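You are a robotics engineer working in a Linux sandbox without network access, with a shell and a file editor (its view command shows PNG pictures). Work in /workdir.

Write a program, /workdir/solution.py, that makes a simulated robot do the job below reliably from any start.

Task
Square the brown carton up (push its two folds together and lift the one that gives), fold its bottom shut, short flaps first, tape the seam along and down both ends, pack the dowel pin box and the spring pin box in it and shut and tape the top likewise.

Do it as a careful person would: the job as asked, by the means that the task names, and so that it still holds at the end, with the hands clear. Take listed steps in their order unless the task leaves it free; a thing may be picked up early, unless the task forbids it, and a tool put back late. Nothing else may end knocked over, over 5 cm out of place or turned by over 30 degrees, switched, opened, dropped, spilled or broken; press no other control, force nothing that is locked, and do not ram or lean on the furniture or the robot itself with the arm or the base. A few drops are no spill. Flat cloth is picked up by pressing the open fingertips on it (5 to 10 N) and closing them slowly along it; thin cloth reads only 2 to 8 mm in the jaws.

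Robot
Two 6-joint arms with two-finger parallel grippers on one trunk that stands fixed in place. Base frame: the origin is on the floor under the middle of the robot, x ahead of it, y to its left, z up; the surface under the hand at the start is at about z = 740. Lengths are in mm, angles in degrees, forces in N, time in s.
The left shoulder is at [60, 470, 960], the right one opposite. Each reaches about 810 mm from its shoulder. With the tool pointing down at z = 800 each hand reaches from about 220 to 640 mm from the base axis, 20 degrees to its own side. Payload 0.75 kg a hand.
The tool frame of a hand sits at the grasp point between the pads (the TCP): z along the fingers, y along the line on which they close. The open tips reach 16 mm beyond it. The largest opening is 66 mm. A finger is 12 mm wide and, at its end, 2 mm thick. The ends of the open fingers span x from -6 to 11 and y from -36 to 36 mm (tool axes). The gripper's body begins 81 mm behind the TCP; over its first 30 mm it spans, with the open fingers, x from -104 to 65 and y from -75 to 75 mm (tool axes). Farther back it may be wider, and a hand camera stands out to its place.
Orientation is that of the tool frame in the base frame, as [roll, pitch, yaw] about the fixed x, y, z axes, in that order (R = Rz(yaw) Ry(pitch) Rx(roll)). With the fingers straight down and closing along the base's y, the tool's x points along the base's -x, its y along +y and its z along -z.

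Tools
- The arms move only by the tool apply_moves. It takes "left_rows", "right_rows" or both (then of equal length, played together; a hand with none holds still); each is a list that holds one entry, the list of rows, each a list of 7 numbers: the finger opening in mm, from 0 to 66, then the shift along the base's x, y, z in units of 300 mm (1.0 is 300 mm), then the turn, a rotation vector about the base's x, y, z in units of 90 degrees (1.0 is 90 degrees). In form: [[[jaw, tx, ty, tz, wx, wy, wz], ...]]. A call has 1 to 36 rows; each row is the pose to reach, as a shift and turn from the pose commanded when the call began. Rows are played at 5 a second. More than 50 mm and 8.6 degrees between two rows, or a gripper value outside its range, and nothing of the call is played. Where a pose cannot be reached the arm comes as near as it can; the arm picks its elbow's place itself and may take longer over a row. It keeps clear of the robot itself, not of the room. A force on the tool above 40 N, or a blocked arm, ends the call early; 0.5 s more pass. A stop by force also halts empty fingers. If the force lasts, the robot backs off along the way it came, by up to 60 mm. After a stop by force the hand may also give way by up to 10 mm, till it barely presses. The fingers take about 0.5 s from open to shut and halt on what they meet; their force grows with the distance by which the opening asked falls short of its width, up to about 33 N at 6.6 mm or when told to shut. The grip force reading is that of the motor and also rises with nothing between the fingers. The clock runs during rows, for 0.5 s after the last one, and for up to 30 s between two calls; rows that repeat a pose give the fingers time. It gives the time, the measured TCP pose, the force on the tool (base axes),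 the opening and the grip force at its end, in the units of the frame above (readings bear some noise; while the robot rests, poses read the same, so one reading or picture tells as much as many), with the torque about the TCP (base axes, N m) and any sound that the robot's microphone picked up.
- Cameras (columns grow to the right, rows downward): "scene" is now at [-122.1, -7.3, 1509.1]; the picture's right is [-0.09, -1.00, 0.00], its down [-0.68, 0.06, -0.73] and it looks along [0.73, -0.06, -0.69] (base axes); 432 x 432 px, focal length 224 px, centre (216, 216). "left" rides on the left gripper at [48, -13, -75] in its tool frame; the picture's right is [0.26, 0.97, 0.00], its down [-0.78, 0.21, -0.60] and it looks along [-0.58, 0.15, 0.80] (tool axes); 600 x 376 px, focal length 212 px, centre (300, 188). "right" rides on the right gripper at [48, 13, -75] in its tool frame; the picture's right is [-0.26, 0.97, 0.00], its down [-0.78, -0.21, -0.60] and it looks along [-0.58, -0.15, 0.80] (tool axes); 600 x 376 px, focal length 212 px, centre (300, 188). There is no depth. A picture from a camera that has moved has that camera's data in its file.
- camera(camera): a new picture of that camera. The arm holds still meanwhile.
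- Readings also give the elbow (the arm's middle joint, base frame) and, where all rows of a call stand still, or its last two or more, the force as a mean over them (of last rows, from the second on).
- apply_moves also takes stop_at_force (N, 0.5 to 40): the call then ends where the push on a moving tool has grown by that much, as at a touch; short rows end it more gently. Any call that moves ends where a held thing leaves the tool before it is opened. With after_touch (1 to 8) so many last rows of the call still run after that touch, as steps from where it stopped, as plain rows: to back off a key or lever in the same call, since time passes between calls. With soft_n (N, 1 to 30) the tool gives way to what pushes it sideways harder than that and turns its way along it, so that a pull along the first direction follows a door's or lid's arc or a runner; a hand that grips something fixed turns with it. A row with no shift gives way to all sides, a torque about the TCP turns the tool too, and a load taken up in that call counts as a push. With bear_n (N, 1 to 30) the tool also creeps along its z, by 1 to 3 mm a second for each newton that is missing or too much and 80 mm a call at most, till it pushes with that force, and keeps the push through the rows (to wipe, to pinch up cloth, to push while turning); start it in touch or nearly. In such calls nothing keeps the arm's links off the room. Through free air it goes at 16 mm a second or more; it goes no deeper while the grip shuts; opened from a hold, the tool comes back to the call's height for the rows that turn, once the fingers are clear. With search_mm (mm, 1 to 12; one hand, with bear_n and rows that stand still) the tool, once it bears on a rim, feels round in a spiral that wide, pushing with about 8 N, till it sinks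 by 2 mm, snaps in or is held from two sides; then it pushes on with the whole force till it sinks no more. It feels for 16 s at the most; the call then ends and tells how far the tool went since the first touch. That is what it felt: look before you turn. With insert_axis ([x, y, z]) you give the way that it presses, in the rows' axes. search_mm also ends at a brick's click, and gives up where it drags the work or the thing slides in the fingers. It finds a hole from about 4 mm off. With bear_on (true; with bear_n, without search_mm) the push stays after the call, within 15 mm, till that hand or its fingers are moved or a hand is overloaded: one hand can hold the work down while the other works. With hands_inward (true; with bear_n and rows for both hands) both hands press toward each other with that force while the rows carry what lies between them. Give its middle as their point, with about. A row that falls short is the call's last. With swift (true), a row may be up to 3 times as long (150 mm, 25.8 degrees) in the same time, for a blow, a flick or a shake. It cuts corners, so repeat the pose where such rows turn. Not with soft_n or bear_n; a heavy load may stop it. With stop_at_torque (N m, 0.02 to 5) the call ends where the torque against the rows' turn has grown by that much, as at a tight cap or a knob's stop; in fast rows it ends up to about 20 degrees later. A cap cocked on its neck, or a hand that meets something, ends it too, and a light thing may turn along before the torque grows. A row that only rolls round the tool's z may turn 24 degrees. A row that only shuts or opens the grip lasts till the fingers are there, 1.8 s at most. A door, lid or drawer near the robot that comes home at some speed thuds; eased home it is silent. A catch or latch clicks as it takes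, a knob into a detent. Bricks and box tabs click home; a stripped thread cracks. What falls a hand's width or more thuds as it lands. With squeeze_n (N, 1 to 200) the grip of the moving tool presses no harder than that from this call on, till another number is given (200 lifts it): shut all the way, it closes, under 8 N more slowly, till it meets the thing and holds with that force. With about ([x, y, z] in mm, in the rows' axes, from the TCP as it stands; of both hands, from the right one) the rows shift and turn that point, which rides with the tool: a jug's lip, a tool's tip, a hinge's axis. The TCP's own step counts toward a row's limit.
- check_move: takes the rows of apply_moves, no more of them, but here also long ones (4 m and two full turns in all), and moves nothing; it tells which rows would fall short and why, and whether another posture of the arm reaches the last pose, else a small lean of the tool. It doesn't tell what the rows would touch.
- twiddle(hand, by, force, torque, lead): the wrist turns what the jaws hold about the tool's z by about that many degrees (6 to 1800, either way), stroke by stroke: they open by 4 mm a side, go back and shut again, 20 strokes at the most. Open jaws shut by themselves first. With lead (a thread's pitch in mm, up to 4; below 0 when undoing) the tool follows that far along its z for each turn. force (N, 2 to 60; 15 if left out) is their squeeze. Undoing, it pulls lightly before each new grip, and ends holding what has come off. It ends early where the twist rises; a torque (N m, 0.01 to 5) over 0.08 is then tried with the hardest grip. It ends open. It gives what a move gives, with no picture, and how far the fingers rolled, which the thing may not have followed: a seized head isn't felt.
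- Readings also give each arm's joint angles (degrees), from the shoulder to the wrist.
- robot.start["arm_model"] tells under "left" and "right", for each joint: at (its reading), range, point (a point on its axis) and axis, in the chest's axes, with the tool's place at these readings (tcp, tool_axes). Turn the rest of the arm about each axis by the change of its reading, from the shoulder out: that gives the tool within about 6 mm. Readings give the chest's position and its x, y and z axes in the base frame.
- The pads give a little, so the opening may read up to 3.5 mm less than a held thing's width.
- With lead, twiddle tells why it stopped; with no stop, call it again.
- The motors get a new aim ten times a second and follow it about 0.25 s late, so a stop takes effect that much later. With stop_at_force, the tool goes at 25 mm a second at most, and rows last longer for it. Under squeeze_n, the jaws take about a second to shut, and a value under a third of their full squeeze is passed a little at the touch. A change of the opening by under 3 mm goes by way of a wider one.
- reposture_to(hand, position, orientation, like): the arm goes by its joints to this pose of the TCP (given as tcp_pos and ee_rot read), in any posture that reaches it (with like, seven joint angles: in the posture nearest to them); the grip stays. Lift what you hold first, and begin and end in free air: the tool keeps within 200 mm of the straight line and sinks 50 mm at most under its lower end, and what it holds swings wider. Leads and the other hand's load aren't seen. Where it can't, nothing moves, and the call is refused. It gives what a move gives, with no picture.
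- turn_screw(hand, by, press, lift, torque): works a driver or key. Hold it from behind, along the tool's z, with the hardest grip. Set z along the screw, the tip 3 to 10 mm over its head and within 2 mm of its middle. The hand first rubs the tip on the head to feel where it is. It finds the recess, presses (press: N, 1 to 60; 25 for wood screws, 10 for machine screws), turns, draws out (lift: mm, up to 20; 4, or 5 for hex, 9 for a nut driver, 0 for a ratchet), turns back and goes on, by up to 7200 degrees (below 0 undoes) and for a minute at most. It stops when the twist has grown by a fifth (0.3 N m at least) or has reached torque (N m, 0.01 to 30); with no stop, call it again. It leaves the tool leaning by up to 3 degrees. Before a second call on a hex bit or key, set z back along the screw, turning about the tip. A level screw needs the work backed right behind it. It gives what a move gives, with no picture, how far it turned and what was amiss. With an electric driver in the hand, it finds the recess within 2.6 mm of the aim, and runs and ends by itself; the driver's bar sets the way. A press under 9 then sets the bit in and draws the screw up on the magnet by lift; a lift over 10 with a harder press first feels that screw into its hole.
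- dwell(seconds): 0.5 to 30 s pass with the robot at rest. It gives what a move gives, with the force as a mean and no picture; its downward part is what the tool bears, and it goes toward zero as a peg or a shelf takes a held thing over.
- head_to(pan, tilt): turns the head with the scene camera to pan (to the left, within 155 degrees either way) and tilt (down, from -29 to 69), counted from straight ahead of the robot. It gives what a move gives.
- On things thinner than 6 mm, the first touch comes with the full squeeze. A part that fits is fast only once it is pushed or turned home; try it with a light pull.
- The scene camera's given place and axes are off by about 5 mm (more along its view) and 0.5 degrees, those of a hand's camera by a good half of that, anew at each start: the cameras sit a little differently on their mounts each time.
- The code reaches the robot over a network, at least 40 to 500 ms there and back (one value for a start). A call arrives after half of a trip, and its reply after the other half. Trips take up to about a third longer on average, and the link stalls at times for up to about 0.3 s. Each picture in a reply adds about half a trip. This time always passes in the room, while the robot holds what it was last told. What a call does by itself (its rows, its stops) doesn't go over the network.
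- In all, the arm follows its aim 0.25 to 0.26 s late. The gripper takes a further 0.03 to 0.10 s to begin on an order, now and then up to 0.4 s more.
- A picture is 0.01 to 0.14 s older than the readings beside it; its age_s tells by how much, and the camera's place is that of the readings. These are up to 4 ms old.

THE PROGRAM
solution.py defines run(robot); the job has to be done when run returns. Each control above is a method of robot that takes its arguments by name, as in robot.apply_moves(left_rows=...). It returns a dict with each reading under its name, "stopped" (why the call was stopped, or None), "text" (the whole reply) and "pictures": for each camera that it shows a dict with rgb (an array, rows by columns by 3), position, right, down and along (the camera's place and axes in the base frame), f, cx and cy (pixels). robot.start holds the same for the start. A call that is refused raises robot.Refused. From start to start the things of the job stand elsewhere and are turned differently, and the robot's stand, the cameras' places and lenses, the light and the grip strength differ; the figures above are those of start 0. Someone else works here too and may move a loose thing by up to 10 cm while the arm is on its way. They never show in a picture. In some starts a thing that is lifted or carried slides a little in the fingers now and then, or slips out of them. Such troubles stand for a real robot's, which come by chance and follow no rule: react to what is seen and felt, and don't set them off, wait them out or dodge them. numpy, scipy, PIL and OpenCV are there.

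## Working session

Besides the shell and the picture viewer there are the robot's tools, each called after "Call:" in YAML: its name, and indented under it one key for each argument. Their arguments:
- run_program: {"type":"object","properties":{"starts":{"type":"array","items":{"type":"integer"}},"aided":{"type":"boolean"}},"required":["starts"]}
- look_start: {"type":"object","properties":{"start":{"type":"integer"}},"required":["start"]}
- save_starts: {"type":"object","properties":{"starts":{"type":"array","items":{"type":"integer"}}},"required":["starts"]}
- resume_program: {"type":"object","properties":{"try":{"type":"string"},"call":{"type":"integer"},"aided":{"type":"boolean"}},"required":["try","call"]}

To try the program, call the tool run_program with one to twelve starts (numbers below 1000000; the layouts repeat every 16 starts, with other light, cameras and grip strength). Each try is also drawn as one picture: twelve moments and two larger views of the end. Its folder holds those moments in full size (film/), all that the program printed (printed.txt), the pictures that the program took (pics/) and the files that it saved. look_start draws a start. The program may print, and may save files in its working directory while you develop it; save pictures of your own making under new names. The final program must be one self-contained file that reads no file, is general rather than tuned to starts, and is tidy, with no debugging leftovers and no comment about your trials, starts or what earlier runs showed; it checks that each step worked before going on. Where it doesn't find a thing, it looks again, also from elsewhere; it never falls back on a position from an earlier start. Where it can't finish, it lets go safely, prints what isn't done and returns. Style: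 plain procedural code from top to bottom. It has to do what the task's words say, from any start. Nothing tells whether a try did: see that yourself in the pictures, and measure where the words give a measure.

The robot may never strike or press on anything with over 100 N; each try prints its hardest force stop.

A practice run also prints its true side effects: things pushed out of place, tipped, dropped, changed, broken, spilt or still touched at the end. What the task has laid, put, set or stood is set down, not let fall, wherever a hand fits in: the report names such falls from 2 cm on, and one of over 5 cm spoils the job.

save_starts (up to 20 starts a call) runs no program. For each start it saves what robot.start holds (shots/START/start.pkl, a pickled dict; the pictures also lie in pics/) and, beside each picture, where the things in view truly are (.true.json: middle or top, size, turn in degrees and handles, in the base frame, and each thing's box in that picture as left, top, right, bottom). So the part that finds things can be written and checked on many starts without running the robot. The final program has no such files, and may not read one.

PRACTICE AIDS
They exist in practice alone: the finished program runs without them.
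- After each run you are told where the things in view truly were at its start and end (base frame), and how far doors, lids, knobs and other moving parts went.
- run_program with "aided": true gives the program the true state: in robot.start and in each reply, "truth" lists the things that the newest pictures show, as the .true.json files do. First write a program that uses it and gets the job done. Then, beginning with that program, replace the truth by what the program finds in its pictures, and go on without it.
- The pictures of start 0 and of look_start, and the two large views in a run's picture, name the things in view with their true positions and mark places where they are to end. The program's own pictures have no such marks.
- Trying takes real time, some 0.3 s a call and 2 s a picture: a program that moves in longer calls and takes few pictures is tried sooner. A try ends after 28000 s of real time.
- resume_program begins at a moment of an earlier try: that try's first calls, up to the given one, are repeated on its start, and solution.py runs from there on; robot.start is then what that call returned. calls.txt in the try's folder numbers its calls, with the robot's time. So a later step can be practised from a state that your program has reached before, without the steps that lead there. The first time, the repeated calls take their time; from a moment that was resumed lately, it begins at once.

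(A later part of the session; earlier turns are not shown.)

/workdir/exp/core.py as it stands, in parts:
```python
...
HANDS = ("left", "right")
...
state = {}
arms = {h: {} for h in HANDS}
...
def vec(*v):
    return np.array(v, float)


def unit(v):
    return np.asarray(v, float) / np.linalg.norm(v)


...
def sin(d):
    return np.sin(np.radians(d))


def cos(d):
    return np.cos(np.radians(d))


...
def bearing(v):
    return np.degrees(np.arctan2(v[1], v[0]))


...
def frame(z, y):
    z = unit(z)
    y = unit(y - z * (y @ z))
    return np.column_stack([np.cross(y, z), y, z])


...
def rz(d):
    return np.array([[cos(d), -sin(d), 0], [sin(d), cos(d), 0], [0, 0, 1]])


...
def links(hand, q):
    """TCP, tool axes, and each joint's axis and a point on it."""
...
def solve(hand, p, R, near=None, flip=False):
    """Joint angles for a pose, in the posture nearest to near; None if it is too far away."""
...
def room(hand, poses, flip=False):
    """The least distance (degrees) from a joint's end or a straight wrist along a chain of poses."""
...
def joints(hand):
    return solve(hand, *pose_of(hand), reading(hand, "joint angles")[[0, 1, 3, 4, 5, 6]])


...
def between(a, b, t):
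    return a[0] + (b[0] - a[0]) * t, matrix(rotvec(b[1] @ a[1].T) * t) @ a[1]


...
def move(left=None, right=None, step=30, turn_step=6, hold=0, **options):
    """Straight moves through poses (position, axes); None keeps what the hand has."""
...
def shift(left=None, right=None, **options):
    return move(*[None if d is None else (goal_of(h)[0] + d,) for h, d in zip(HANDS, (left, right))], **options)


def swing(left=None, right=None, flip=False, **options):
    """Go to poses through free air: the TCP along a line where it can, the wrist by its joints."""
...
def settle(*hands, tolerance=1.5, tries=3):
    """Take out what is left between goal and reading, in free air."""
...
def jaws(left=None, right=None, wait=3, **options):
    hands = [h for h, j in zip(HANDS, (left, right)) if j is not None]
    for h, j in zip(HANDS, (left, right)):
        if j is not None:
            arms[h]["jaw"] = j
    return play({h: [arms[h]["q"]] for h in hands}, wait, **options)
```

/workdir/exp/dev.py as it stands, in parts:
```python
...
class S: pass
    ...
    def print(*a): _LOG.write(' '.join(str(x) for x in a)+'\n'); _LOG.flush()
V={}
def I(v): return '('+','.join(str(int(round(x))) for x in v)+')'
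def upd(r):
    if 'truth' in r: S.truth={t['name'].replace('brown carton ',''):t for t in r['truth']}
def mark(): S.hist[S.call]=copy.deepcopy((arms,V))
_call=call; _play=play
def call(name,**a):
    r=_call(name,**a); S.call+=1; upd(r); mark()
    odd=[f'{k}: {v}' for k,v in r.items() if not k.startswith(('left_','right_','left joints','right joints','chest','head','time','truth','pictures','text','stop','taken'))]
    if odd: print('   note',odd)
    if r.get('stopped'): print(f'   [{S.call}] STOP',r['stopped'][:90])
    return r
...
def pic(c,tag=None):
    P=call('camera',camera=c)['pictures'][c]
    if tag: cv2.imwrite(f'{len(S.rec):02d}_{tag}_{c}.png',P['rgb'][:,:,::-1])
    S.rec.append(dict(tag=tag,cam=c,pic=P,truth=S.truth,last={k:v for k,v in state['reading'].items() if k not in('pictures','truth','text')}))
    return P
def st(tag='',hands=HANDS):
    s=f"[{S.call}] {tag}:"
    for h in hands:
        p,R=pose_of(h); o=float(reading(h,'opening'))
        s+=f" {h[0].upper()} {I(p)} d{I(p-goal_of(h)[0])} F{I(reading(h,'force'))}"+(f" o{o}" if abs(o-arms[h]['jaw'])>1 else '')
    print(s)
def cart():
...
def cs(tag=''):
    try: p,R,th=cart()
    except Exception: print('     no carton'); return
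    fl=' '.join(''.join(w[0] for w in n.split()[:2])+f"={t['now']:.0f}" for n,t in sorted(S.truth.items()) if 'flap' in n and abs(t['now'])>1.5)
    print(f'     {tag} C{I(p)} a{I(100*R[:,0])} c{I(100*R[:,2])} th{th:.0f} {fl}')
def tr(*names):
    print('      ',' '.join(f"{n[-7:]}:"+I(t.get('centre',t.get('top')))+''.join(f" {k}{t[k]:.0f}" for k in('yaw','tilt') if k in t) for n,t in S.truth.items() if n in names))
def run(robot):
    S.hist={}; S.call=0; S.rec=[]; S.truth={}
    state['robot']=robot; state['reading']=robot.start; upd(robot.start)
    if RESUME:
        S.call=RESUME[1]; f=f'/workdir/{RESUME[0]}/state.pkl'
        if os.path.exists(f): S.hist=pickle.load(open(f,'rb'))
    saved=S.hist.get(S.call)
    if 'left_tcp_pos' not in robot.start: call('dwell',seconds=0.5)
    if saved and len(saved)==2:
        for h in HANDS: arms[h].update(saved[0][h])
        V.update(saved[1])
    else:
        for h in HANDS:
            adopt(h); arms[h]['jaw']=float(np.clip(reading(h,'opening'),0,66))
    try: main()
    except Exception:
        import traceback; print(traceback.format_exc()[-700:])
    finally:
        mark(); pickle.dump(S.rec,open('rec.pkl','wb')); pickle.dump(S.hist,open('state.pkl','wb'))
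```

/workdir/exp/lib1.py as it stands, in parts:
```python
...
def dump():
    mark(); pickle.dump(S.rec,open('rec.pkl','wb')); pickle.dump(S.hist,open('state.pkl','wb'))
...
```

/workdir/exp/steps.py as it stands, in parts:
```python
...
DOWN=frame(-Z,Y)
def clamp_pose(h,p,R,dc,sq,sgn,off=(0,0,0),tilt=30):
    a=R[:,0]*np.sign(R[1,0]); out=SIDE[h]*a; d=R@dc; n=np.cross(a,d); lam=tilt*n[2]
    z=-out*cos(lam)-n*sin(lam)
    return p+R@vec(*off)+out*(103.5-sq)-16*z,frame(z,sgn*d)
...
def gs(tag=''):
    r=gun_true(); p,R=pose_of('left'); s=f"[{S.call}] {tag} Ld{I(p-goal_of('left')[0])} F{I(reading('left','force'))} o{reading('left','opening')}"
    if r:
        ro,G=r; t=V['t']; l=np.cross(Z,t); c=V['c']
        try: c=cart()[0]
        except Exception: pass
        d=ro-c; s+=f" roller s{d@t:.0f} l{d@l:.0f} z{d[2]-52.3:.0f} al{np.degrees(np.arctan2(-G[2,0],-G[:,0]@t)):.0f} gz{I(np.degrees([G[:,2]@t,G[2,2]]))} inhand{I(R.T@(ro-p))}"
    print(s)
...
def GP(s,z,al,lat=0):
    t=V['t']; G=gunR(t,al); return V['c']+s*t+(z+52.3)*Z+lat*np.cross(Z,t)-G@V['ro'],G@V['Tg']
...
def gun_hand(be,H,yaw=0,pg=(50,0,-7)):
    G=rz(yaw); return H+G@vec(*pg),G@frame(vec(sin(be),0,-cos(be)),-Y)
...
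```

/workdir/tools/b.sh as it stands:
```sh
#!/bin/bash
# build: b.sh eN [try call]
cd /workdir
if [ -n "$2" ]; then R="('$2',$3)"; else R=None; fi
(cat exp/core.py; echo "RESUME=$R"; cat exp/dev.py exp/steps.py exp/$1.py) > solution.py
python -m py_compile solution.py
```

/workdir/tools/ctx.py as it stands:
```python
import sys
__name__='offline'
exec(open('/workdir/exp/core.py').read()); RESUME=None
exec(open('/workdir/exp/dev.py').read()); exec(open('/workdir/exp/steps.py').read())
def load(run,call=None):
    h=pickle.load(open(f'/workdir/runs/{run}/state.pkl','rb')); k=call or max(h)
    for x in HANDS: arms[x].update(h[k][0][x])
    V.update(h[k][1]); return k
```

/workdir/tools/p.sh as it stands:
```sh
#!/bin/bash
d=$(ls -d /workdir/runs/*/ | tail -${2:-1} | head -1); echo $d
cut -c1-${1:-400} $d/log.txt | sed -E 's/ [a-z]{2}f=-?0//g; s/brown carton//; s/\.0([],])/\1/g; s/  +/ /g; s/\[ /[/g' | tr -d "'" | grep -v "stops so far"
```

View /workdir/start0/pics/000_scene.png

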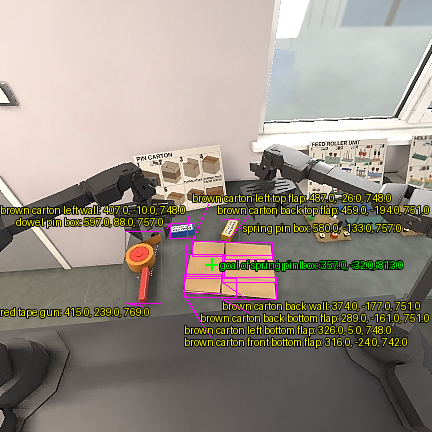

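```bash
cd /workdir; ls runs/043_start0 runs/043_start0/film; tools/p.sh; python - <<'E'
import json
d=json.load(open('shots/0/pics/'+sorted(f for f in __import__('os').listdir('shots/0/pics') if 'scene.true' in f)[0]))
for t in d['things']: print(t)
E
```

```text
runs/043_start0:
00_far_left.png
01_leaflet_left.png
calls.txt
film
film.png
log.txt
pics
printed.txt
rec.pkl
solution.py
state.pkl

runs/043_start0/film:
00_243s.png
01_257s.png
02_257s.png
03_272s.png
04_276s.png
05_291s.png
06_291s.png
07_308s.png
08_324s.png
09_345s.png
10_345s.png
11_346s.png
/workdir/runs/043_start0/
 note [heard: rip]
[189] 65,-8,48 Ld(7,-3,4) F(1,-3,10) o22.0 roller s85 l-1 z12 al46 gz(-7,2) inhand(137,22,131)
 C(342,-60,861) a(64,77,0) c(0,0,-100) th89 bb=90 fb=90 lb=90 rb=90
[190] 75,-6,42 Ld(12,2,1) F(2,-1,6) o22.6 roller s103 l3 z11 al40 gz(-6,4) inhand(140,18,127)
 C(342,-60,861) a(64,77,0) c(0,0,-100) th89 bb=90 fb=90 lb=90 rb=90
[191] 80,-4,38 Ld(8,2,-14) F(1,-1,0) o21.9 roller s125 l20 z-17 al42 gz(-2,6) inhand(143,32,120)
 C(342,-60,861) a(63,77,0) c(0,0,-100) th89 bb=90 fb=90 lb=90 rb=90
[192] 72,-12,36 Ld(9,4,-15) F(2,0,0) o21.9 roller s119 l19 z-28 al40 gz(-2,6) inhand(143,31,121)
 C(342,-60,861) a(63,77,0) c(0,0,-100) th89 bb=90 fb=90 lb=90 rb=90
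[193] 60,-16,35 Ld(10,6,-16) F(3,2,1) o21.9 roller s115 l21 z-37 al40 gz(-2,6) inhand(144,33,119)
 C(340,-63,861) a(60,80,0) c(0,0,-100) th89 bb=90 fb=90 lb=90 rb=90
[194] 48,-18,35 Ld(12,8,-18) F(14,-3,-5) o21.9 roller s115 l22 z-44 al42 gz(-2,6) inhand(144,38,119)
 C(338,-68,861) a(55,83,0) c(0,0,-100) th89 bb=90 fb=90 lb=90 rb=90
[195] 38,-20,35 Ld(11,7,-19) F(14,-5,-5) o21.9 roller s115 l26 z-45 al42 gz(-1,6) inhand(143,37,118)
 C(334,-79,861) a(45,89,0) c(0,0,-100) th89 bb=90 fb=90 lb=90 rb=90
[196] 36,-30,34 Ld(9,7,-16) F(3,0,0) o21.9 roller s114 l27 z-55 al41 gz(-2,6) inhand(142,38,120)
 C(332,-82,861) a(44,90,0) c(0,0,-100) th89 bb=90 fb=90 lb=90 rb=90
[197] 36,-40,33 Ld(8,6,-15) F(1,-1,0) o21.9 roller s114 l31 z-64 al40 gz(-2,7) inhand(144,39,119)
 C(332,-83,861) a(43,90,0) c(0,0,-100) th89 bb=90 fb=90 lb=90 rb=90
[198] 30,-42,33 Ld(9,9,-16) F(3,2,1) o21.9 roller s114 l32 z-68 al40 gz(-1,6) inhand(143,39,119)
 C(331,-85,861) a(42,91,0) c(0,0,-100) th89 bb=90 fb=90 lb=90 rb=90
[199] 50,-44,42 Ld(9,3,-17) F(1,1,-11) o21.9 roller s127 l29 z-63 al48 gz(-2,6) inhand(144,38,120)
[200] 60,-46,50 Ld(9,1,-15) F(2,0,-11) o21.9 roller s132 l28 z-57 al55 gz(-3,6) inhand(145,36,119)
[201] 68,-48,58 Ld(10,0,-13) F(2,-1,-11) o21.9 roller s136 l28 z-51 al62 gz(-1,5) inhand(147,33,118)
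[202] 76,-50,66 Ld(8,-3,-9) F(-4,4,-10) o21.9 roller s134 l29 z-46 al69 gz(-1,5) inhand(148,30,118)
[203] 110,-42,70 Ld(8,-5,-11) F(1,-1,-11) o21.9 roller s168 l28 z-39 al74 gz(-2,5) inhand(148,31,118)
 note [heard: snap]
[204] 150,0,60 Ld(10,-2,-9) F(-14,6,-11) o21.9 roller s216 l25 z2 al64 gz(-1,4) inhand(145,33,119)
[205] 170,60,55 Ld(14,-3,-9) F(-16,6,-12) o21.9 roller s237 l20 z59 al59 gz(-1,4) inhand(145,34,119)
 ape gun:(423,232,843) yaw-1 tilt22
[213] put: L (371,217,769) d(-2,-2,3) F(-7,6,3) o22.0
 ape gun:(418,230,774) yaw-1 tilt4
 ape gun:(418,231,769) yaw-2 tilt0
{'name': 'dowel pin box', 'centre': [597.0, 88.0, 757.0], 'size': [110.0, 45.0, 34.0], 'yaw': 96.0, 'tilt': 0, 'foot_top_z': [740.0, 774.0], 'box': [170, 223, 195, 238]}
{'name': 'brown carton inside', 'top': [357.0, -32.0, 813.0], 'size': [188.0, 128.0], 'yaw': -101.0}
{'name': 'spring pin box', 'centre': [580.0, -133.0, 757.0], 'size': [110.0, 45.0, 34.0], 'yaw': 153.0, 'tilt': 0, 'foot_top_z': [740.0, 774.0], 'box': [221, 219, 239, 242]}
{'name': 'brown carton back wall', 'centre': [374.0, -177.0, 751.0], 'moves': 'turns', 'axis': [-0.98, 0.19, 0.0], 'pivot': [355.0, -276.0, 749.0], 'now': 178.0, 'shut_open': [90.0, 0.0], 'box': [222, 255, 275, 282]}
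{'name': 'brown carton back top flap', 'centre': [459.0, -194.0, 751.0], 'handles': [[486.0, -199.0, 751.0]], 'moves': 'turns', 'axis': [0.19, 0.98, 0.0], 'pivot': [424.0, -187.0, 751.0], 'now': 0.0, 'shut_open': [90.0, 0.0], 'box': [225, 242, 272, 259]}
{'name': 'brown carton back bottom flap', 'centre': [289.0, -161.0, 751.0], 'handles': [[257.0, -188.0, 751.0]], 'moves': 'turns', 'axis': [-0.19, -0.98, 0.0], 'pivot': [325.0, -168.0, 751.0], 'now': 0.0, 'shut_open': [90.0, 0.0], 'box': [221, 277, 276, 299]}
{'name': 'red tape gun', 'centre': [415.0, 239.0, 769.0], 'size': [307.0, 125.0, 58.0], 'yaw': 2.0, 'tilt': 0, 'foot_top_z': [740.0, 798.0], 'handles': [[322.0, 219.0, 769.0]], 'box': [125, 231, 161, 303]}
{'name': 'brown carton left bottom flap', 'centre': [326.0, 5.0, 748.0], 'handles': [[295.0, -12.0, 749.0]], 'moves': 'turns', 'axis': [-0.19, -0.98, 0.03], 'pivot': [361.0, -2.0, 748.0], 'now': 0.0, 'shut_open': [90.0, 0.0], 'box': [184, 274, 221, 293]}
{'name': 'brown carton left wall', 'centre': [407.0, -10.0, 748.0], 'moves': 'turns', 'axis': [-0.98, 0.19, 0.0], 'pivot': [393.0, -79.0, 749.0], 'now': 2.0, 'shut_open': [90.0, 0.0], 'box': [186, 254, 224, 276]}
{'name': 'brown carton front bottom flap', 'centre': [316.0, -24.0, 742.0], 'handles': [[295.0, 13.0, 742.0]], 'moves': 'turns', 'axis': [0.19, 0.98, 0.0], 'pivot': [351.0, -30.0, 742.0], 'now': 0.0, 'shut_open': [90.0, 0.0], 'box': [184, 278, 236, 297]}
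{'name': 'brown carton front top flap', 'centre': [486.0, -56.0, 742.0], 'handles': [[512.0, -62.0, 742.0]], 'moves': 'turns', 'axis': [-0.19, -0.98, 0.0], 'pivot': [451.0, -50.0, 742.0], 'now': 0.0, 'shut_open': [90.0, 0.0]}
{'name': 'brown carton left top flap', 'centre': [487.0, -26.0, 748.0], 'handles': [[514.0, -31.0, 748.0]], 'moves': 'turns', 'axis': [0.19, 0.98, -0.03], 'pivot': [452.0, -19.0, 748.0], 'now': 0.0, 'shut_open': [90.0, 0.0], 'box': [192, 241, 225, 256]}
```

View /workdir/runs/043_start0/film.png

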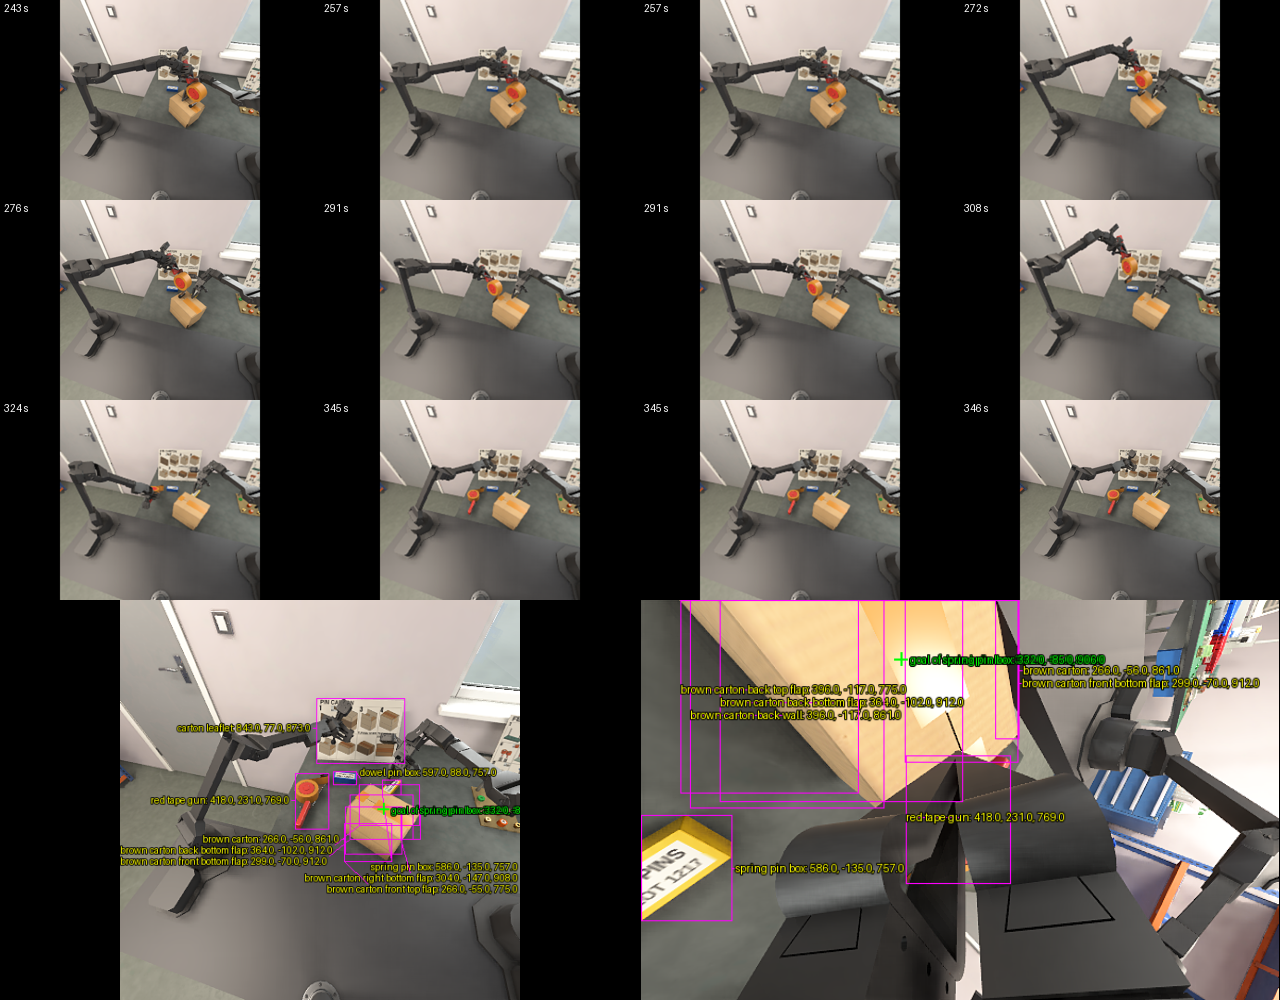

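View /workdir/runs/043_start0/01_leaflet_left.png

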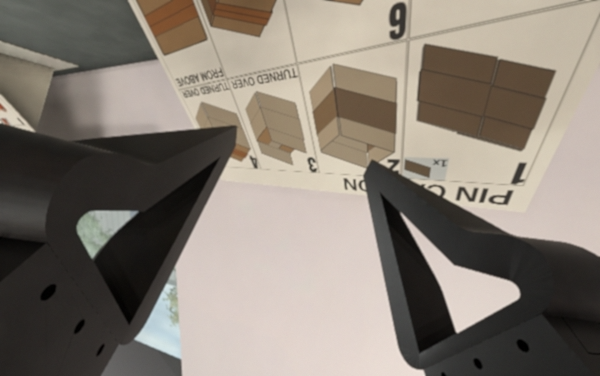

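```bash
cd /workdir; python - <<'E'
s=open('exp/dev.py').read()
s=s.replace("r=_call(name,**a); S.call+=1; upd(r); mark()","r=_call(name,**a); S.call+=1; upd(r); mark()\n    S.reads[S.call]=dict({k:v for k,v in r.items() if k not in('pictures','truth','text')},truth=S.truth)")
s=s.replace("S.hist={}; S.call=0;","S.hist={}; S.reads={}; S.call=0;")
s=s.replace("pickle.dump(S.hist,open('state.pkl','wb'))","pickle.dump(S.hist,open('state.pkl','wb')); pickle.dump(S.reads,open('reads.pkl','wb'))")
open('exp/dev.py','w').write(s)
E
cat > exp/e19.py <<'E'
def main():
    p,R,th=cart(); cs()
    shift(vec(0,100,60),vec(0,-100,60))
    R1=rz(38-bearing(R[:,0]))@R; p1=vec(338,-35,861.5)
    path=[(p,R),(p+8*Z,R)]+[(between((p,R),(p1,R1),t)[0]+8*Z,between((p,R),(p1,R1),t)[1]) for t in np.linspace(0.25,1,4)]+[(p1,R1)]
    def cp(h,p,R,sq,sg): return clamp_pose(h,p,R,Y,sq,sg,(0,0,-25),62)
    sg={h:max((1,-1),key=lambda s:room(h,[cp(h,*x,3,s) for x in path])) for h in HANDS}
    print(sg,[room(h,[cp(h,*x,3,sg[h]) for x in path]) for h in HANDS])
    o={h:cp(h,p,R,-25,sg[h]) for h in HANDS}
    swing(*[(o[h][0]+140*Z,o[h][1]) for h in HANDS]); jaws(66,66); move(*[o[h] for h in HANDS]); settle(*HANDS)
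    move(*[cp(h,p,R,3,sg[h]) for h in HANDS],step=6)
    move(*[[cp(h,*x,3,sg[h]) for x in path[1:]] for h in HANDS],step=12,turn_step=4); st('turn'); cs()
    move(*[cp(h,p1,R1,-25,sg[h]) for h in HANDS],step=8); st('free'); cs()
    shift(vec(-40,30,150),vec(0,-30,150))
    swing((vec(360,250,1000),rz(180)@DOWN),(vec(350,-280,1050),DOWN))
    call('head_to',pan=5,tilt=52); cs()
    c,Rc,th=cart(); V['c']=c; V['t']=unit(Rc[:,0]*[1,1,0])
    g=S.truth['red tape gun']; H=np.array(g['handles'][0],float); V['H']=H
    p,R=gun_hand(0,H,g['yaw']-2)
    arms['left']['jaw']=50
    move((p+40*Z,R)); settle('left'); move((p,R),step=10); settle('left'); st('at',['left'])
    jaws(0,wait=5); st('grip',['left'])
    move((p+120*Z,),step=10,hold=3); move((p+270*Z,),step=15,hold=3); st('lift',['left']); tr('red tape gun')
    V['Tg']=frame(vec(sin(46),0,-cos(46)),-Y); V['ro']=-V['Tg']@vec(135,26,131)
    print([round(room('left',[GP(*x)])) for x in((-150,-50,90),(-85,-50,90),(-85,10,80),(0,0,50),(130,0,25),(80,-55,25))])
    swing(GP(-150,90,70)); gs('up'); pic('scene','up')
    for x in ((-160,0,85),(-150,-45,90),(-140,-45,90),(-140,0,85),(-140,80,75),(-60,80,60),(20,80,50),(100,80,40),(150,80,30),(160,0,25),(150,-45,25),(150,-45,10),(150,-45,45),(160,-45,65),(160,80,65),(0,80,70),(-140,80,75)):
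        move(GP(*x),step=12,turn_step=3); gs(str(x))
    pic('scene','end')
E
tools/b.sh e19 runs/030_start0 109
```

```text
(no output)
```

Call:
resume_program:
  try: "runs/030_start0"
  call: 109
  aided: true

```text
start 0: the program ran to its end; ended at 215 s after 27 calls; force stops 2, the hardest at 43 N; side effects: tape gun is still touched; picture: runs/044_start0/film.png
truly, at the start (base frame, mm): dowel pin box middle [597.0, 88.0, 757.0], turned 96.0 degrees; brown carton inside top [357.0, -32.0, 813.0], turned -101.0 degrees; spring pin box middle [580.0, -133.0, 757.0], turned 153.0 degrees; brown carton back wall middle [374.0, -177.0, 751.0], turned to 178.0 degrees (shut 90.0, open 0.0); brown carton back top flap middle [459.0, -194.0, 751.0], turned to 0.0 degrees (shut 90.0, open 0.0); brown carton back bottom flap middle [289.0, -161.0, 751.0], turned to 0.0 degrees (shut 90.0, open 0.0); red tape gun middle [415.0, 239.0, 769.0], turned 2.0 degrees; brown carton left bottom flap middle [326.0, 5.0, 748.0], turned to 0.0 degrees (shut 90.0, open 0.0); brown carton left wall middle [407.0, -10.0, 748.0], turned to 2.0 degrees (shut 90.0, open 0.0); brown carton front bottom flap middle [316.0, -24.0, 742.0], turned to 0.0 degrees (shut 90.0, open 0.0); brown carton front top flap middle [486.0, -56.0, 742.0], turned to 0.0 degrees (shut 90.0, open 0.0); brown carton left top flap middle [487.0, -26.0, 748.0], turned to 0.0 degrees (shut 90.0, open 0.0)
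truly, at the end (base frame, mm): brown carton middle [331.0, -61.0, 861.0], turned -124.0 degrees; dowel pin box middle [597.0, 88.0, 757.0], turned 96.0 degrees; brown carton inside top [391.0, -101.0, 906.0], turned -124.0 degrees; spring pin box middle [586.0, -135.0, 757.0], turned 154.0 degrees; red tape gun middle [240.0, -70.0, 808.0], turned 90.0 degrees; brown carton right wall middle [334.0, -187.0, 861.0], turned to 88.9 degrees (shut 90.0, open 0.0); brown carton front top flap middle [331.0, -61.0, 775.0], turned to 0.4 degrees (shut 90.0, open 0.0); brown carton right top flap middle [334.0, -187.0, 779.0], turned to 0.2 degrees (shut 90.0, open 0.0); brown carton right bottom flap middle [354.0, -157.0, 909.0], turned to 88.3 degrees (shut 90.0, open 0.0); brown carton front bottom flap middle [353.0, -76.0, 936.0], turned to 47.6 degrees (shut 90.0, open 0.0); brown carton back wall middle [449.0, -143.0, 861.0], turned to 91.1 degrees (shut 90.0, open 0.0); brown carton back bottom flap middle [427.0, -128.0, 935.0], turned to 49.9 degrees (shut 90.0, open 0.0); brown carton left bottom flap middle [426.0, -47.0, 910.0], turned to 87.4 degrees (shut 90.0, open 0.0); brown carton back top flap middle [449.0, -143.0, 775.0], turned to 0.7 degrees (shut 90.0, open 0.0); brown carton left wall middle [447.0, -17.0, 861.0], turned to 88.9 degrees (shut 90.0, open 0.0); brown carton left top flap middle [447.0, -17.0, 779.0], turned to 0.0 degrees (shut 90.0, open 0.0)
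truly, parts that move: brown carton back wall turns from 90 (shut) to 0 (open) degrees: 178 at the start, 45 to 178 on the way, 91.1 at the end; brown carton back top flap turns from 90 (shut) to 0 (open) degrees: 0 at the start, 0 to 1.8 on the way, 0.7 at the end; brown carton back bottom flap turns from 90 (shut) to 0 (open) degrees: 0 at the start, 0 to 90.3 on the way, 49.9 at the end; brown carton left bottom flap turns from 90 (shut) to 0 (open) degrees: 0 at the start, 0 to 153.6 on the way, 87.4 at the end; brown carton left wall turns from 90 (shut) to 0 (open) degrees: 2 at the start, 2 to 135.1 on the way, 88.9 at the end; brown carton front bottom flap turns from 90 (shut) to 0 (open) degrees: 0 at the start, 0 to 88.3 on the way, 47.6 at the end; brown carton front top flap turns from 90 (shut) to 0 (open) degrees: 0 at the start, -0.5 to 1.5 on the way, 0.4 at the end; brown carton left top flap turns from 90 (shut) to 0 (open) degrees: 0 at the start, 0 to 0 on the way, 0 at the end
```

```bash
cd /workdir; tools/p.sh
```

```text
/workdir/runs/044_start0/
 C(357,-38,861) a(9,100,0) c(0,0,-100) th89 bb=50 fb=48 lb=88 rb=89
{left: 1, right: -1} [np.float64(13.162097517340747), np.float64(22.502119991533846)]
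[117] turn: L (437,38,895) d(13,6,-6) F(10,2,5) R (247,-102,901) d(-6,-1,0) F(-5,-2,5)
 C(345,-34,861) a(75,66,0) c(0,0,-100) th89 bb=50 fb=48 lb=87 rb=89
[118] free: L (449,44,897) d(4,-5,-3) F(-8,6,0) R (230,-115,904) d(-1,3,3) F(4,11,-2)
 C(342,-37,861) a(76,65,0) c(0,0,-100) th89 bb=50 fb=48 lb=87 rb=89
 C(342,-37,861) a(76,65,0) c(0,0,-100) th89 bb=50 fb=48 lb=87 rb=89
[126] at: L (373,220,763) d(0,0,1) F(1,0,4)
[127] grip: L (373,220,763) d(0,0,1) F(2,-1,8) o22.6
[129] lift: L (380,213,1023) d(7,-6,-9) F(0,-1,-12) o21.8
 ape gun:(422,225,994) yaw-2 tilt48
[6, 10, 5, 18, 21, 12]
 [130] STOP stopped in row 30 (left hand): the arm was blocked; the commanded pose is now the measured
[130] up Ld(0,0,0) F(4,-13,-7) o29.3 roller s67 l151 z-149 al145 gz(9,41) inhand(167,96,6)
 note ["left hand out of reach, approached as far as the arm can: row 6 (row 6: the arm would meet the robots body; short by 10.0 mm and 2.0 degrees)"]
[132] (-160, 0, 85) Ld(0,0,0) F(8,11,19) o29.8 roller s50 l176 z-149 al146 gz(2,45) inhand(167,101,-33)
 note ["left hand out of reach, approached as far as the arm can: row 4 (row 4: the arm would meet the robots body; short by 7.0 mm and 1.0 degrees)"]
[133] (-150, -45, 90) Ld(0,0,0) F(6,11,15) o27.1 roller s33 l195 z-147 al146 gz(-4,47) inhand(171,83,-59)
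 note ["left hand out of reach, approached as far as the arm can: row 1 (row 1: the arm would meet the robots body; short by 5.0 mm and 1.0 degrees)"]
[134] (-140, -45, 90) Ld(0,0,0) F(6,13,16) o27.0 roller s32 l195 z-147 al146 gz(-3,47) inhand(170,84,-58)
 note ["left hand out of reach, approached as far as the arm can: row 1 (row 1: the arm would meet the robots body; short by 8.0 mm and 3.0 degrees)"]
[135] (-140, 0, 85) Ld(0,0,0) F(6,7,13) o26.9 roller s31 l198 z-145 al147 gz(-4,48) inhand(169,84,-64)
 note ["left hand out of reach, approached as far as the arm can: row 3 (row 3: the arm would meet the robots body; short by 6.0 mm and 3.0 degrees)"]
[136] (-140, 80, 75) Ld(0,0,0) F(8,19,15) o28.4 roller s29 l198 z-145 al147 gz(-4,48) inhand(164,94,-63)
Traceback (most recent call last):
 File "solution.py", line 354, in run
 try: main()
 ~~~~^^
 File "solution.py", line 450, in main
 move(GP(*x),step=12,turn_step=3); gs(str(x))
 ~~~~^^^^^^^^^^^^^^^^^^^^^^^^^^^^
 File "solution.py", line 229, in move
 raise Trouble(f"the {h} hand cannot reach {then[h][0].round()}")
<run_path>.Trouble: the left hand cannot reach [238. -118. 818.]
```

```bash
cd /workdir
cat > /tmp/a.py <<'E'
exec(open('/workdir/tools/ctx.py').read())
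load('044_start0',129); print(I(arms['left']['q']))
V['Tg']=frame(vec(sin(46),0,-cos(46)),-Y); V['ro']=-V['Tg']@vec(135,26,131)
print(V['Tg'],V['ro'])
for x in ((-150,90,70),(-150,-50,90),(-85,-50,90),(-85,10,80),(0,0,50),(130,0,25),(80,-55,25),(80,-55,10),(120,-55,65)):
    P=GP(*x); print(x,I(P[0]),[I(q) if q is not None else None for q in (solve('left',*P),solve('left',*P,flip=True))])
load('043_start0'); print(V)
E
python /tmp/a.py
```

```text
(39,8,85,0,87,-140)
[[ 0.7 -0.   0.7]
 [ 0.  -1.   0. ]
 [ 0.7  0.  -0.7]] [-188.    26.    -6.1]
(-150, 90, 70) (193,-155,818) ['(81,45,82,-52,11,87)', '(81,45,82,128,-11,-93)']
(-150, -50, 90) (244,-113,676) ['(79,62,78,-90,20,112)', '(79,62,78,90,-20,-68)']
(-85, -50, 90) (293,-71,676) ['(72,58,87,-115,17,132)', '(72,58,87,65,-17,-48)']
(-85, 10, 80) (268,-92,734) ['(73,50,90,-116,10,139)', '(73,50,90,64,-10,-41)']
(0, 0, 50) (261,-98,753) ['(66,50,95,142,25,-104)', '(66,50,95,-38,-25,76)']
(130, 0, 25) (316,-52,811) ['(51,47,100,124,50,-79)', '(51,47,100,-56,-50,101)']
(80, -55, 25) (278,-84,756) ['(58,56,95,134,50,-86)', '(58,56,95,-46,-50,94)']
(80, -55, 10) (262,-98,800) ['(59,55,95,137,59,-77)', '(59,55,95,-43,-59,103)']
(120, -55, 65) (387,9,677) ['(48,57,95,133,26,-119)', '(48,57,95,-47,-26,61)']
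{'c': array([342. , -49.6, 861.3]), 't': array([0.6, 0.8, 0. ]), 'H': array([323., 219., 769.]), 'Tg': array([[ 0.7, -0. ,  0.7],
       [ 0. , -1. , -0.1],
       [ 0.7,  0.1, -0.7]]), 'ro': array([206.9, -22.1,   8.6]), 'sg': -1}
```

```bash
cd /workdir; cat > exp/e20.py <<'E'
def main():
    V['Tg']=frame(vec(sin(46),0,-cos(46)),-Y); V['ro']=V['Tg']@vec(135,26,131)
    print([round(room('left',[GP(*x)])) for x in((-150,-50,90),(-85,-50,90),(-85,10,80),(0,0,50),(130,0,25),(80,-55,25))])
    print(I(solve('left',*GP(-150,90,60))))
    swing(GP(-150,90,60)); gs('up'); pic('scene','up')
    for x in ((-160,0,80),(-150,-45,90),(-140,-45,90),(-140,0,80),(-140,80,65),(-60,80,60),(20,80,50),(100,80,40),(150,80,30),(160,0,25),(150,-45,25),(150,-45,10),(150,-45,45),(160,-45,65),(160,80,65),(0,80,70),(-140,80,65)):
        move(GP(*x),step=12,turn_step=3); gs(str(x))
    pic('scene','end')
E
cat > /tmp/a.py <<'E'
exec(open('/workdir/tools/ctx.py').read())
load('044_start0',129); print(I(arms['left']['q']))
V['Tg']=frame(vec(sin(46),0,-cos(46)),-Y); V['ro']=V['Tg']@vec(135,26,131)
for x in ((-150,90,60),(-160,0,80),(-150,-45,90),(-85,-50,90),(-85,10,80),(-140,80,65),(0,0,50),(130,0,25),(80,-55,25),(80,-55,10),(150,-45,10),(160,-55,65)):
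    P=GP(*x); print(x,I(P[0]),[I(q) if q is not None else None for q in (solve('left',*P),)])
E
python /tmp/a.py;  tools/b.sh e20 runs/044_start0 129
```

```text
(39,8,85,0,87,-140)
(-150, 90, 60) (286,-93,1179) ['(65,21,52,11,57,26)']
(-160, 0, 80) (230,-141,1103) ['(79,31,49,-15,59,36)']
(-150, -45, 90) (212,-156,1057) ['(83,36,47,-26,60,39)']
(-85, -50, 90) (262,-114,1052) ['(77,27,63,-24,51,36)']
(-85, 10, 80) (287,-92,1113) ['(70,22,60,-9,54,27)']
(-140, 80, 65) (282,-96,1175) ['(67,23,49,6,59,27)']
(0, 0, 50) (423,23,1074) ['(39,18,81,52,48,-18)']
(130, 0, 25) (567,145,1017) ['(15,41,62,75,75,-27)']
(80, -55, 25) (529,112,962) ['(19,40,76,80,68,-39)']
(80, -55, 10) (545,126,917) ['(16,51,71,90,77,-39)']
(150, -45, 10) (599,171,927) ['(10,59,53,85,83,-28)']
(160, -55, 65) (511,97,1040) ['(29,22,76,43,51,-29)']
```

Call:
resume_program:
  try: "runs/044_start0"
  call: 129
  aided: true

```text
start 0: the program ran to its end; ended at 246 s after 20 calls; force stops 0; side effects: tape gun is still touched; picture: runs/045_start0/film.png
truly, at the start (base frame, mm): dowel pin box middle [597.0, 88.0, 757.0], turned 96.0 degrees; brown carton inside top [357.0, -32.0, 813.0], turned -101.0 degrees; spring pin box middle [580.0, -133.0, 757.0], turned 153.0 degrees; brown carton back wall middle [374.0, -177.0, 751.0], turned to 178.0 degrees (shut 90.0, open 0.0); brown carton back top flap middle [459.0, -194.0, 751.0], turned to 0.0 degrees (shut 90.0, open 0.0); brown carton back bottom flap middle [289.0, -161.0, 751.0], turned to 0.0 degrees (shut 90.0, open 0.0); red tape gun middle [415.0, 239.0, 769.0], turned 2.0 degrees; brown carton left bottom flap middle [326.0, 5.0, 748.0], turned to 0.0 degrees (shut 90.0, open 0.0); brown carton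 left wall middle [407.0, -10.0, 748.0], turned to 2.0 degrees (shut 90.0, open 0.0); brown carton front bottom flap middle [316.0, -24.0, 742.0], turned to 0.0 degrees (shut 90.0, open 0.0); brown carton front top flap middle [486.0, -56.0, 742.0], turned to 0.0 degrees (shut 90.0, open 0.0); brown carton left top flap middle [487.0, -26.0, 748.0], turned to 0.0 degrees (shut 90.0, open 0.0)
truly, at the end (base frame, mm): brown carton middle [254.0, -66.0, 861.0], turned -142.0 degrees; dowel pin box middle [597.0, 88.0, 757.0], turned 96.0 degrees; brown carton inside top [298.0, -122.0, 906.0], turned -142.0 degrees; spring pin box middle [586.0, -135.0, 757.0], turned 154.0 degrees; red tape gun middle [246.0, -122.0, 1133.0], turned -146.0 degrees; brown carton back bottom flap middle [324.0, -158.0, 935.0], turned to 50.1 degrees (shut 90.0, open 0.0); brown carton right bottom flap middle [246.0, -164.0, 909.0], turned to 88.8 degrees (shut 90.0, open 0.0); brown carton back wall middle [341.0, -180.0, 861.0], turned to 90.9 degrees (shut 90.0, open 0.0); brown carton front bottom flap middle [271.0, -88.0, 934.0], turned to 52.2 degrees (shut 90.0, open 0.0); brown carton left bottom flap middle [349.0, -82.0, 910.0], turned to 87.6 degrees (shut 90.0, open 0.0); brown carton right wall middle [217.0, -186.0, 861.0], turned to 89.1 degrees (shut 90.0, open 0.0); brown carton back top flap middle [341.0, -180.0, 775.0], turned to 0.6 degrees (shut 90.0, open 0.0); brown carton right top flap middle [217.0, -186.0, 779.0], turned to 0.2 degrees (shut 90.0, open 0.0); brown carton front top flap middle [254.0, -66.0, 775.0], turned to 1.4 degrees (shut 90.0, open 0.0); bronze bush middle [502.0, -536.0, 757.0], turned 90.0 degrees
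truly, parts that move: brown carton back wall turns from 90 (shut) to 0 (open) degrees: 178 at the start, 90.8 to 178 on the way, 90.9 at the end; brown carton back top flap turns from 90 (shut) to 0 (open) degrees: 0 at the start, 0 to 0.7 on the way, 0.6 at the end; brown carton back bottom flap turns from 90 (shut) to 0 (open) degrees: 0 at the start, 0 to 50.2 on the way, 50.1 at the end; brown carton left bottom flap turns from 90 (shut) to 0 (open) degrees: 0 at the start, 0 to 90.7 on the way, 87.6 at the end; brown carton left wall turns from 90 (shut) to 0 (open) degrees: 2 at the start, 2 to 2 on the way, 2 at the end; brown carton front bottom flap turns from 90 (shut) to 0 (open) degrees: 0 at the start, 0 to 90.4 on the way, 52.2 at the end; brown carton front top flap turns from 90 (shut) to 0 (open) degrees: 0 at the start, 0 to 1.5 on the way, 1.4 at the end; brown carton left top flap turns from 90 (shut) to 0 (open) degrees: 0 at the start, 0 to 0 on the way, 0 at the end
```

```bash
cd /workdir; tools/p.sh
```

```text
/workdir/runs/045_start0/
[31, 41, 42, 43, 27, 28]
(65,21,52,11,57,26)
[130] up Ld(5,-11,-10) F(-8,17,-14) o21.8 roller s-68 l20 z79 al60 gz(0,-4) inhand(138,23,134)
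[132] (-160, 0, 80) Ld(1,-10,17) F(-2,17,0) o21.8 roller s-84 l19 z12 al79 gz(3,-5) inhand(143,22,131)
[133] (-150, -45, 90) Ld(-7,-8,64) F(-2,4,23) o21.8 roller s-84 l21 z13 al87 gz(3,-6) inhand(150,25,122)
[134] (-140, -45, 90) Ld(-4,-6,62) F(0,-19,29) o22.0 roller s-64 l25 z13 al89 gz(5,-4) inhand(151,28,117)
[135] (-140, 0, 80) Ld(1,-10,13) F(4,-18,10) o22.1 roller s-50 l37 z12 al84 gz(6,1) inhand(150,34,114)
[136] (-140, 80, 65) Ld(6,-12,-13) F(-1,-2,-11) o22.2 roller s-48 l40 z64 al69 gz(4,2) inhand(149,31,117)
[137] (-60, 80, 60) Ld(10,-11,-13) F(13,-17,5) o22.2 roller s40 l36 z65 al64 gz(1,2) inhand(146,35,116)
[138] (20, 80, 50) Ld(13,-4,-11) F(-14,10,-12) o22.2 roller s128 l33 z65 al54 gz(0,1) inhand(143,37,117)
[139] (100, 80, 40) Ld(13,-3,-12) F(-19,7,-11) o22.2 roller s209 l34 z61 al44 gz(0,1) inhand(143,39,116)
[140] (150, 80, 30) Ld(15,-2,-14) F(-24,6,-10) o22.2 roller s259 l34 z59 al34 gz(-1,1) inhand(145,38,115)
[141] (160, 0, 25) Ld(10,-1,-17) F(3,-2,0) o22.2 roller s268 l36 z-29 al30 gz(-1,1) inhand(142,42,116)
[142] (150, -45, 25) Ld(7,1,-19) F(3,1,1) o22.2 roller s259 l42 z-76 al30 gz(-1,2) inhand(142,43,115)
[143] (150, -45, 10) Ld(7,-2,-19) F(-21,3,0) o22.2 roller s253 l36 z-81 al16 gz(-1,2) inhand(141,44,116)
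[144] (150, -45, 45) Ld(10,0,-20) F(20,-6,-5) o22.2 roller s262 l44 z-72 al50 gz(-1,3) inhand(143,43,115)
[145] (160, -45, 65) Ld(9,0,-15) F(18,-8,-3) o22.2 roller s273 l46 z-63 al69 gz(-2,3) inhand(144,42,115)
[146] (160, 80, 65) Ld(13,-6,-8) F(-19,10,-15) o22.2 roller s267 l34 z71 al69 gz(1,1) inhand(143,39,116)
[147] (0, 80, 70) Ld(8,-11,-6) F(-9,11,-12) o22.2 roller s93 l34 z73 al73 gz(3,1) inhand(146,32,118)
[148] (-140, 80, 65) Ld(5,-11,-8) F(-8,19,-14) o22.2 roller s-49 l40 z70 al68 gz(3,2) inhand(149,31,116)
```

```bash
cd /workdir; cat tools/zoom.py | head -20; python tools/zoom.py runs/045_start0 150 60 180 220 3 2 '*_scene.png'; ls runs/045_start0 runs/041_start0 runs/042_start0| tr '\n' ' '
```

```text
import sys,cv2,numpy as np,glob
# zoom.py run x0 y0 w h scale cols [pattern]
d=sys.argv[1] if sys.argv[1]!='-' else sorted(glob.glob('/workdir/runs/*/'))[-1]
x,y,w,h,s,c=[int(a) for a in sys.argv[2:8]]
F=sorted(glob.glob(d+'/'+(sys.argv[8] if len(sys.argv)>8 else '[0-9]*_scene.png'))); I=[]
for f in F:
    a=cv2.resize(cv2.imread(f)[y:y+h,x:x+w],None,fx=s,fy=s,interpolation=cv2.INTER_CUBIC); cv2.putText(a,f.split('/')[-1][:-4],(2,14),0,.5,(0,255,255)); I.append(a)
I+=[I[0]*0]*(-len(I)%c)
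cv2.imwrite('/workdir/view/a.png',np.vstack([np.hstack(I[i:i+c]) for i in range(0,len(I),c)]))
runs/041_start0: 00_press_scene.png 01_press_scene.png 02_press_scene.png 03_press_scene.png 04_up_scene.png 05_up_scene.png 06_up_scene.png calls.txt film film.png log.txt pics printed.txt rec.pkl solution.py state.pkl  runs/042_start0: 00_press_scene.png 01_down_scene.png 02_roll_scene.png 03_down_scene.png 04_roll_scene.png 05_down_scene.png 06_roll_scene.png calls.txt film film.png log.txt pics printed.txt rec.pkl solution.py state.pkl  runs/045_start0: 00_up_scene.png 01_end_scene.png calls.txt film film.png log.txt pics printed.txt reads.pkl rec.pkl solution.py state.pkl 
```

View /workdir/view/a.png

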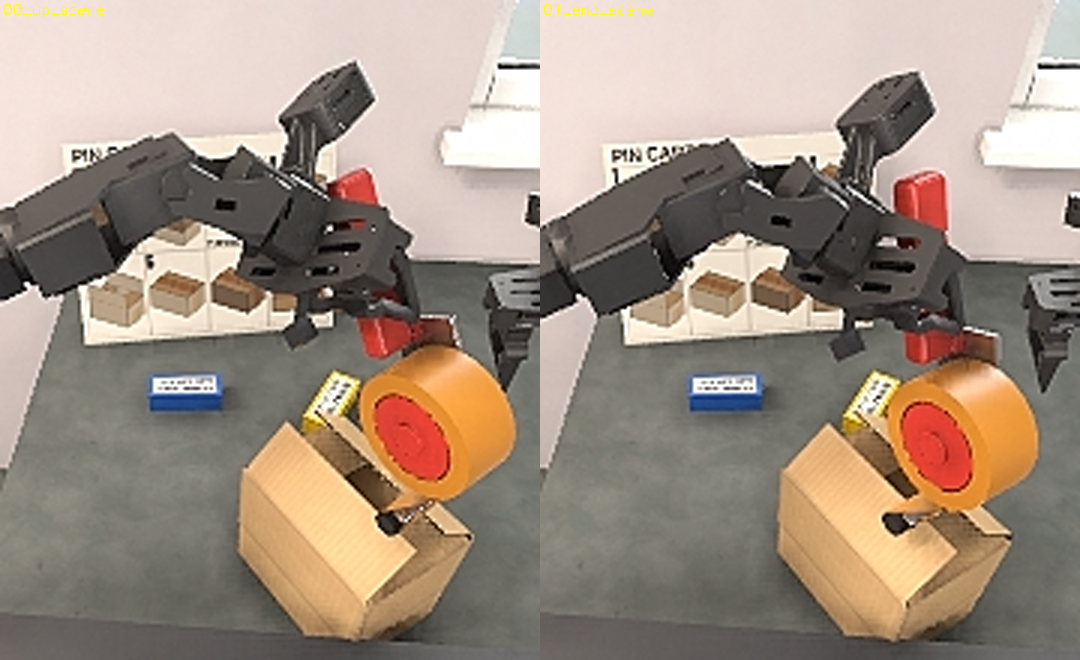

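```bash
cd /workdir; cat > tools/lag4.py <<'E'
exec(open('/workdir/tools/ctx.py').read())
D=[]
for run,calls in (('045_start0',[130]+list(range(136,149))),('044_start0',[129])):
    H=pickle.load(open(f'runs/{run}/state.pkl','rb')); Rd=pickle.load(open(f'runs/{run}/reads.pkl','rb'))
    for k in calls:
        state['reading']=Rd[k]; a=H[k][0]['left']; qm=joints('left'); qc=solve('left',*a['sent'],a['q'])
        p,R,ax,pt=links('left',qm)
        lev=lambda c:np.einsum('ij,ij->i',np.cross(c-pt,-Z),ax)/1000
        D.append((qm-a['q'],a['way'],lev(p-100*R[:,2]),lev(p+R@vec(55,-5,55))))
        print(k,qm-a['q'],I(a['way']),I(1000*D[-1][3]))
for j in range(6):
    y=np.array([d[0][j] for d in D]); A=np.array([[d[3][j],-d[1][j],-d[1][j]*abs(d[3][j])] for d in D])
    for cols in ([0,1],[0,2]):
        c=np.linalg.lstsq(A[:,cols],y,rcond=None)[0]; print(j,cols,c.round(2).tolist(),round(float(np.std(y-A[:,cols]@c)),2))
E
python tools/lag4.py
```

```text
130 [ 0.1  1.5  0.3  0.1 -3.2 -0.8] (1,1,-1,1,-1,1) (0,630,458,-71,168,-31)
136 [ 0.   1.5  0.8 -0.2 -3.4 -0.5] (-1,-1,-1,1,1,-1) (0,632,453,-49,165,-26)
137 [ 0.2  2.   0.1 -0.4 -3.2 -0.1] (-1,-1,1,1,0,-1) (0,600,445,-100,146,-30)
138 [ 0.   1.2  0.6 -0.1 -3.6 -0.1] (-1,1,-1,1,1,-1) (0,566,409,-168,91,-38)
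139 [ 0.2  0.9  0.9 -0.3 -3.9  0.2] (-1,1,-1,1,1,-1) (0,552,355,-213,42,-44)
140 [ 0.2  0.9  0.8 -0.6 -4.2  0.3] (-1,1,-1,1,1,1) (0,556,314,-237,22,-49)
141 [ 0.3  0.1  2.4 -0.  -4.7 -0.3] (-1,1,1,1,-1,-1) (0,552,295,-238,-48,-51)
142 [ 0.1  0.   2.7  0.2 -4.5 -0.6] (1,1,1,1,-1,-1) (0,545,286,-228,-80,-51)
143 [ 0.3  0.   2.4 -0.  -4.7 -0.3] (-1,1,-1,1,1,1) (0,546,258,-234,-107,-55)
144 [ 0.2  1.2  1.3  0.3 -3.9 -0.2] (1,-1,1,-1,-1,1) (0,556,340,-198,-20,-41)
145 [-0.1  1.3  1.   0.7 -2.9 -0.6] (1,-1,1,-1,-1,1) (0,570,395,-136,58,-26)
146 [-0.   1.9 -0.9  0.2 -2.5  0.3] (1,1,-1,-1,1,1) (0,578,385,-133,109,-27)
147 [ 0.1  1.6 -0.4  0.2 -3.  -0.3] (1,1,-1,-1,-1,1) (0,595,437,-70,149,-22)
148 [ 0.1  1.3  0.4 -0.  -3.3 -0.6] (1,1,-1,-1,-1,1) (0,632,454,-50,167,-27)
129 [ 0.1  2.5 -1.8 -0.   0.2  0.3] (0,-1,-1,1,1,0) (0,448,334,39,35,-1)
0 [0, 1] [0.0, 0.06] 0.1
0 [0, 2] [0.0, 0.0] 0.12
1 [0, 1] [2.35, 0.41] 0.59
1 [0, 2] [2.33, 0.66] 0.61
2 [0, 1] [2.12, -0.58] 1.12
2 [0, 2] [2.17, -1.51] 1.13
3 [0, 1] [-0.38, 0.21] 0.24
3 [0, 2] [-0.75, 1.51] 0.23
4 [0, 1] [-13.84, -0.22] 1.99
4 [0, 2] [-13.87, -0.3] 2.0
5 [0, 1] [5.84, 0.03] 0.36
5 [0, 2] [5.9, -0.09] 0.36
```

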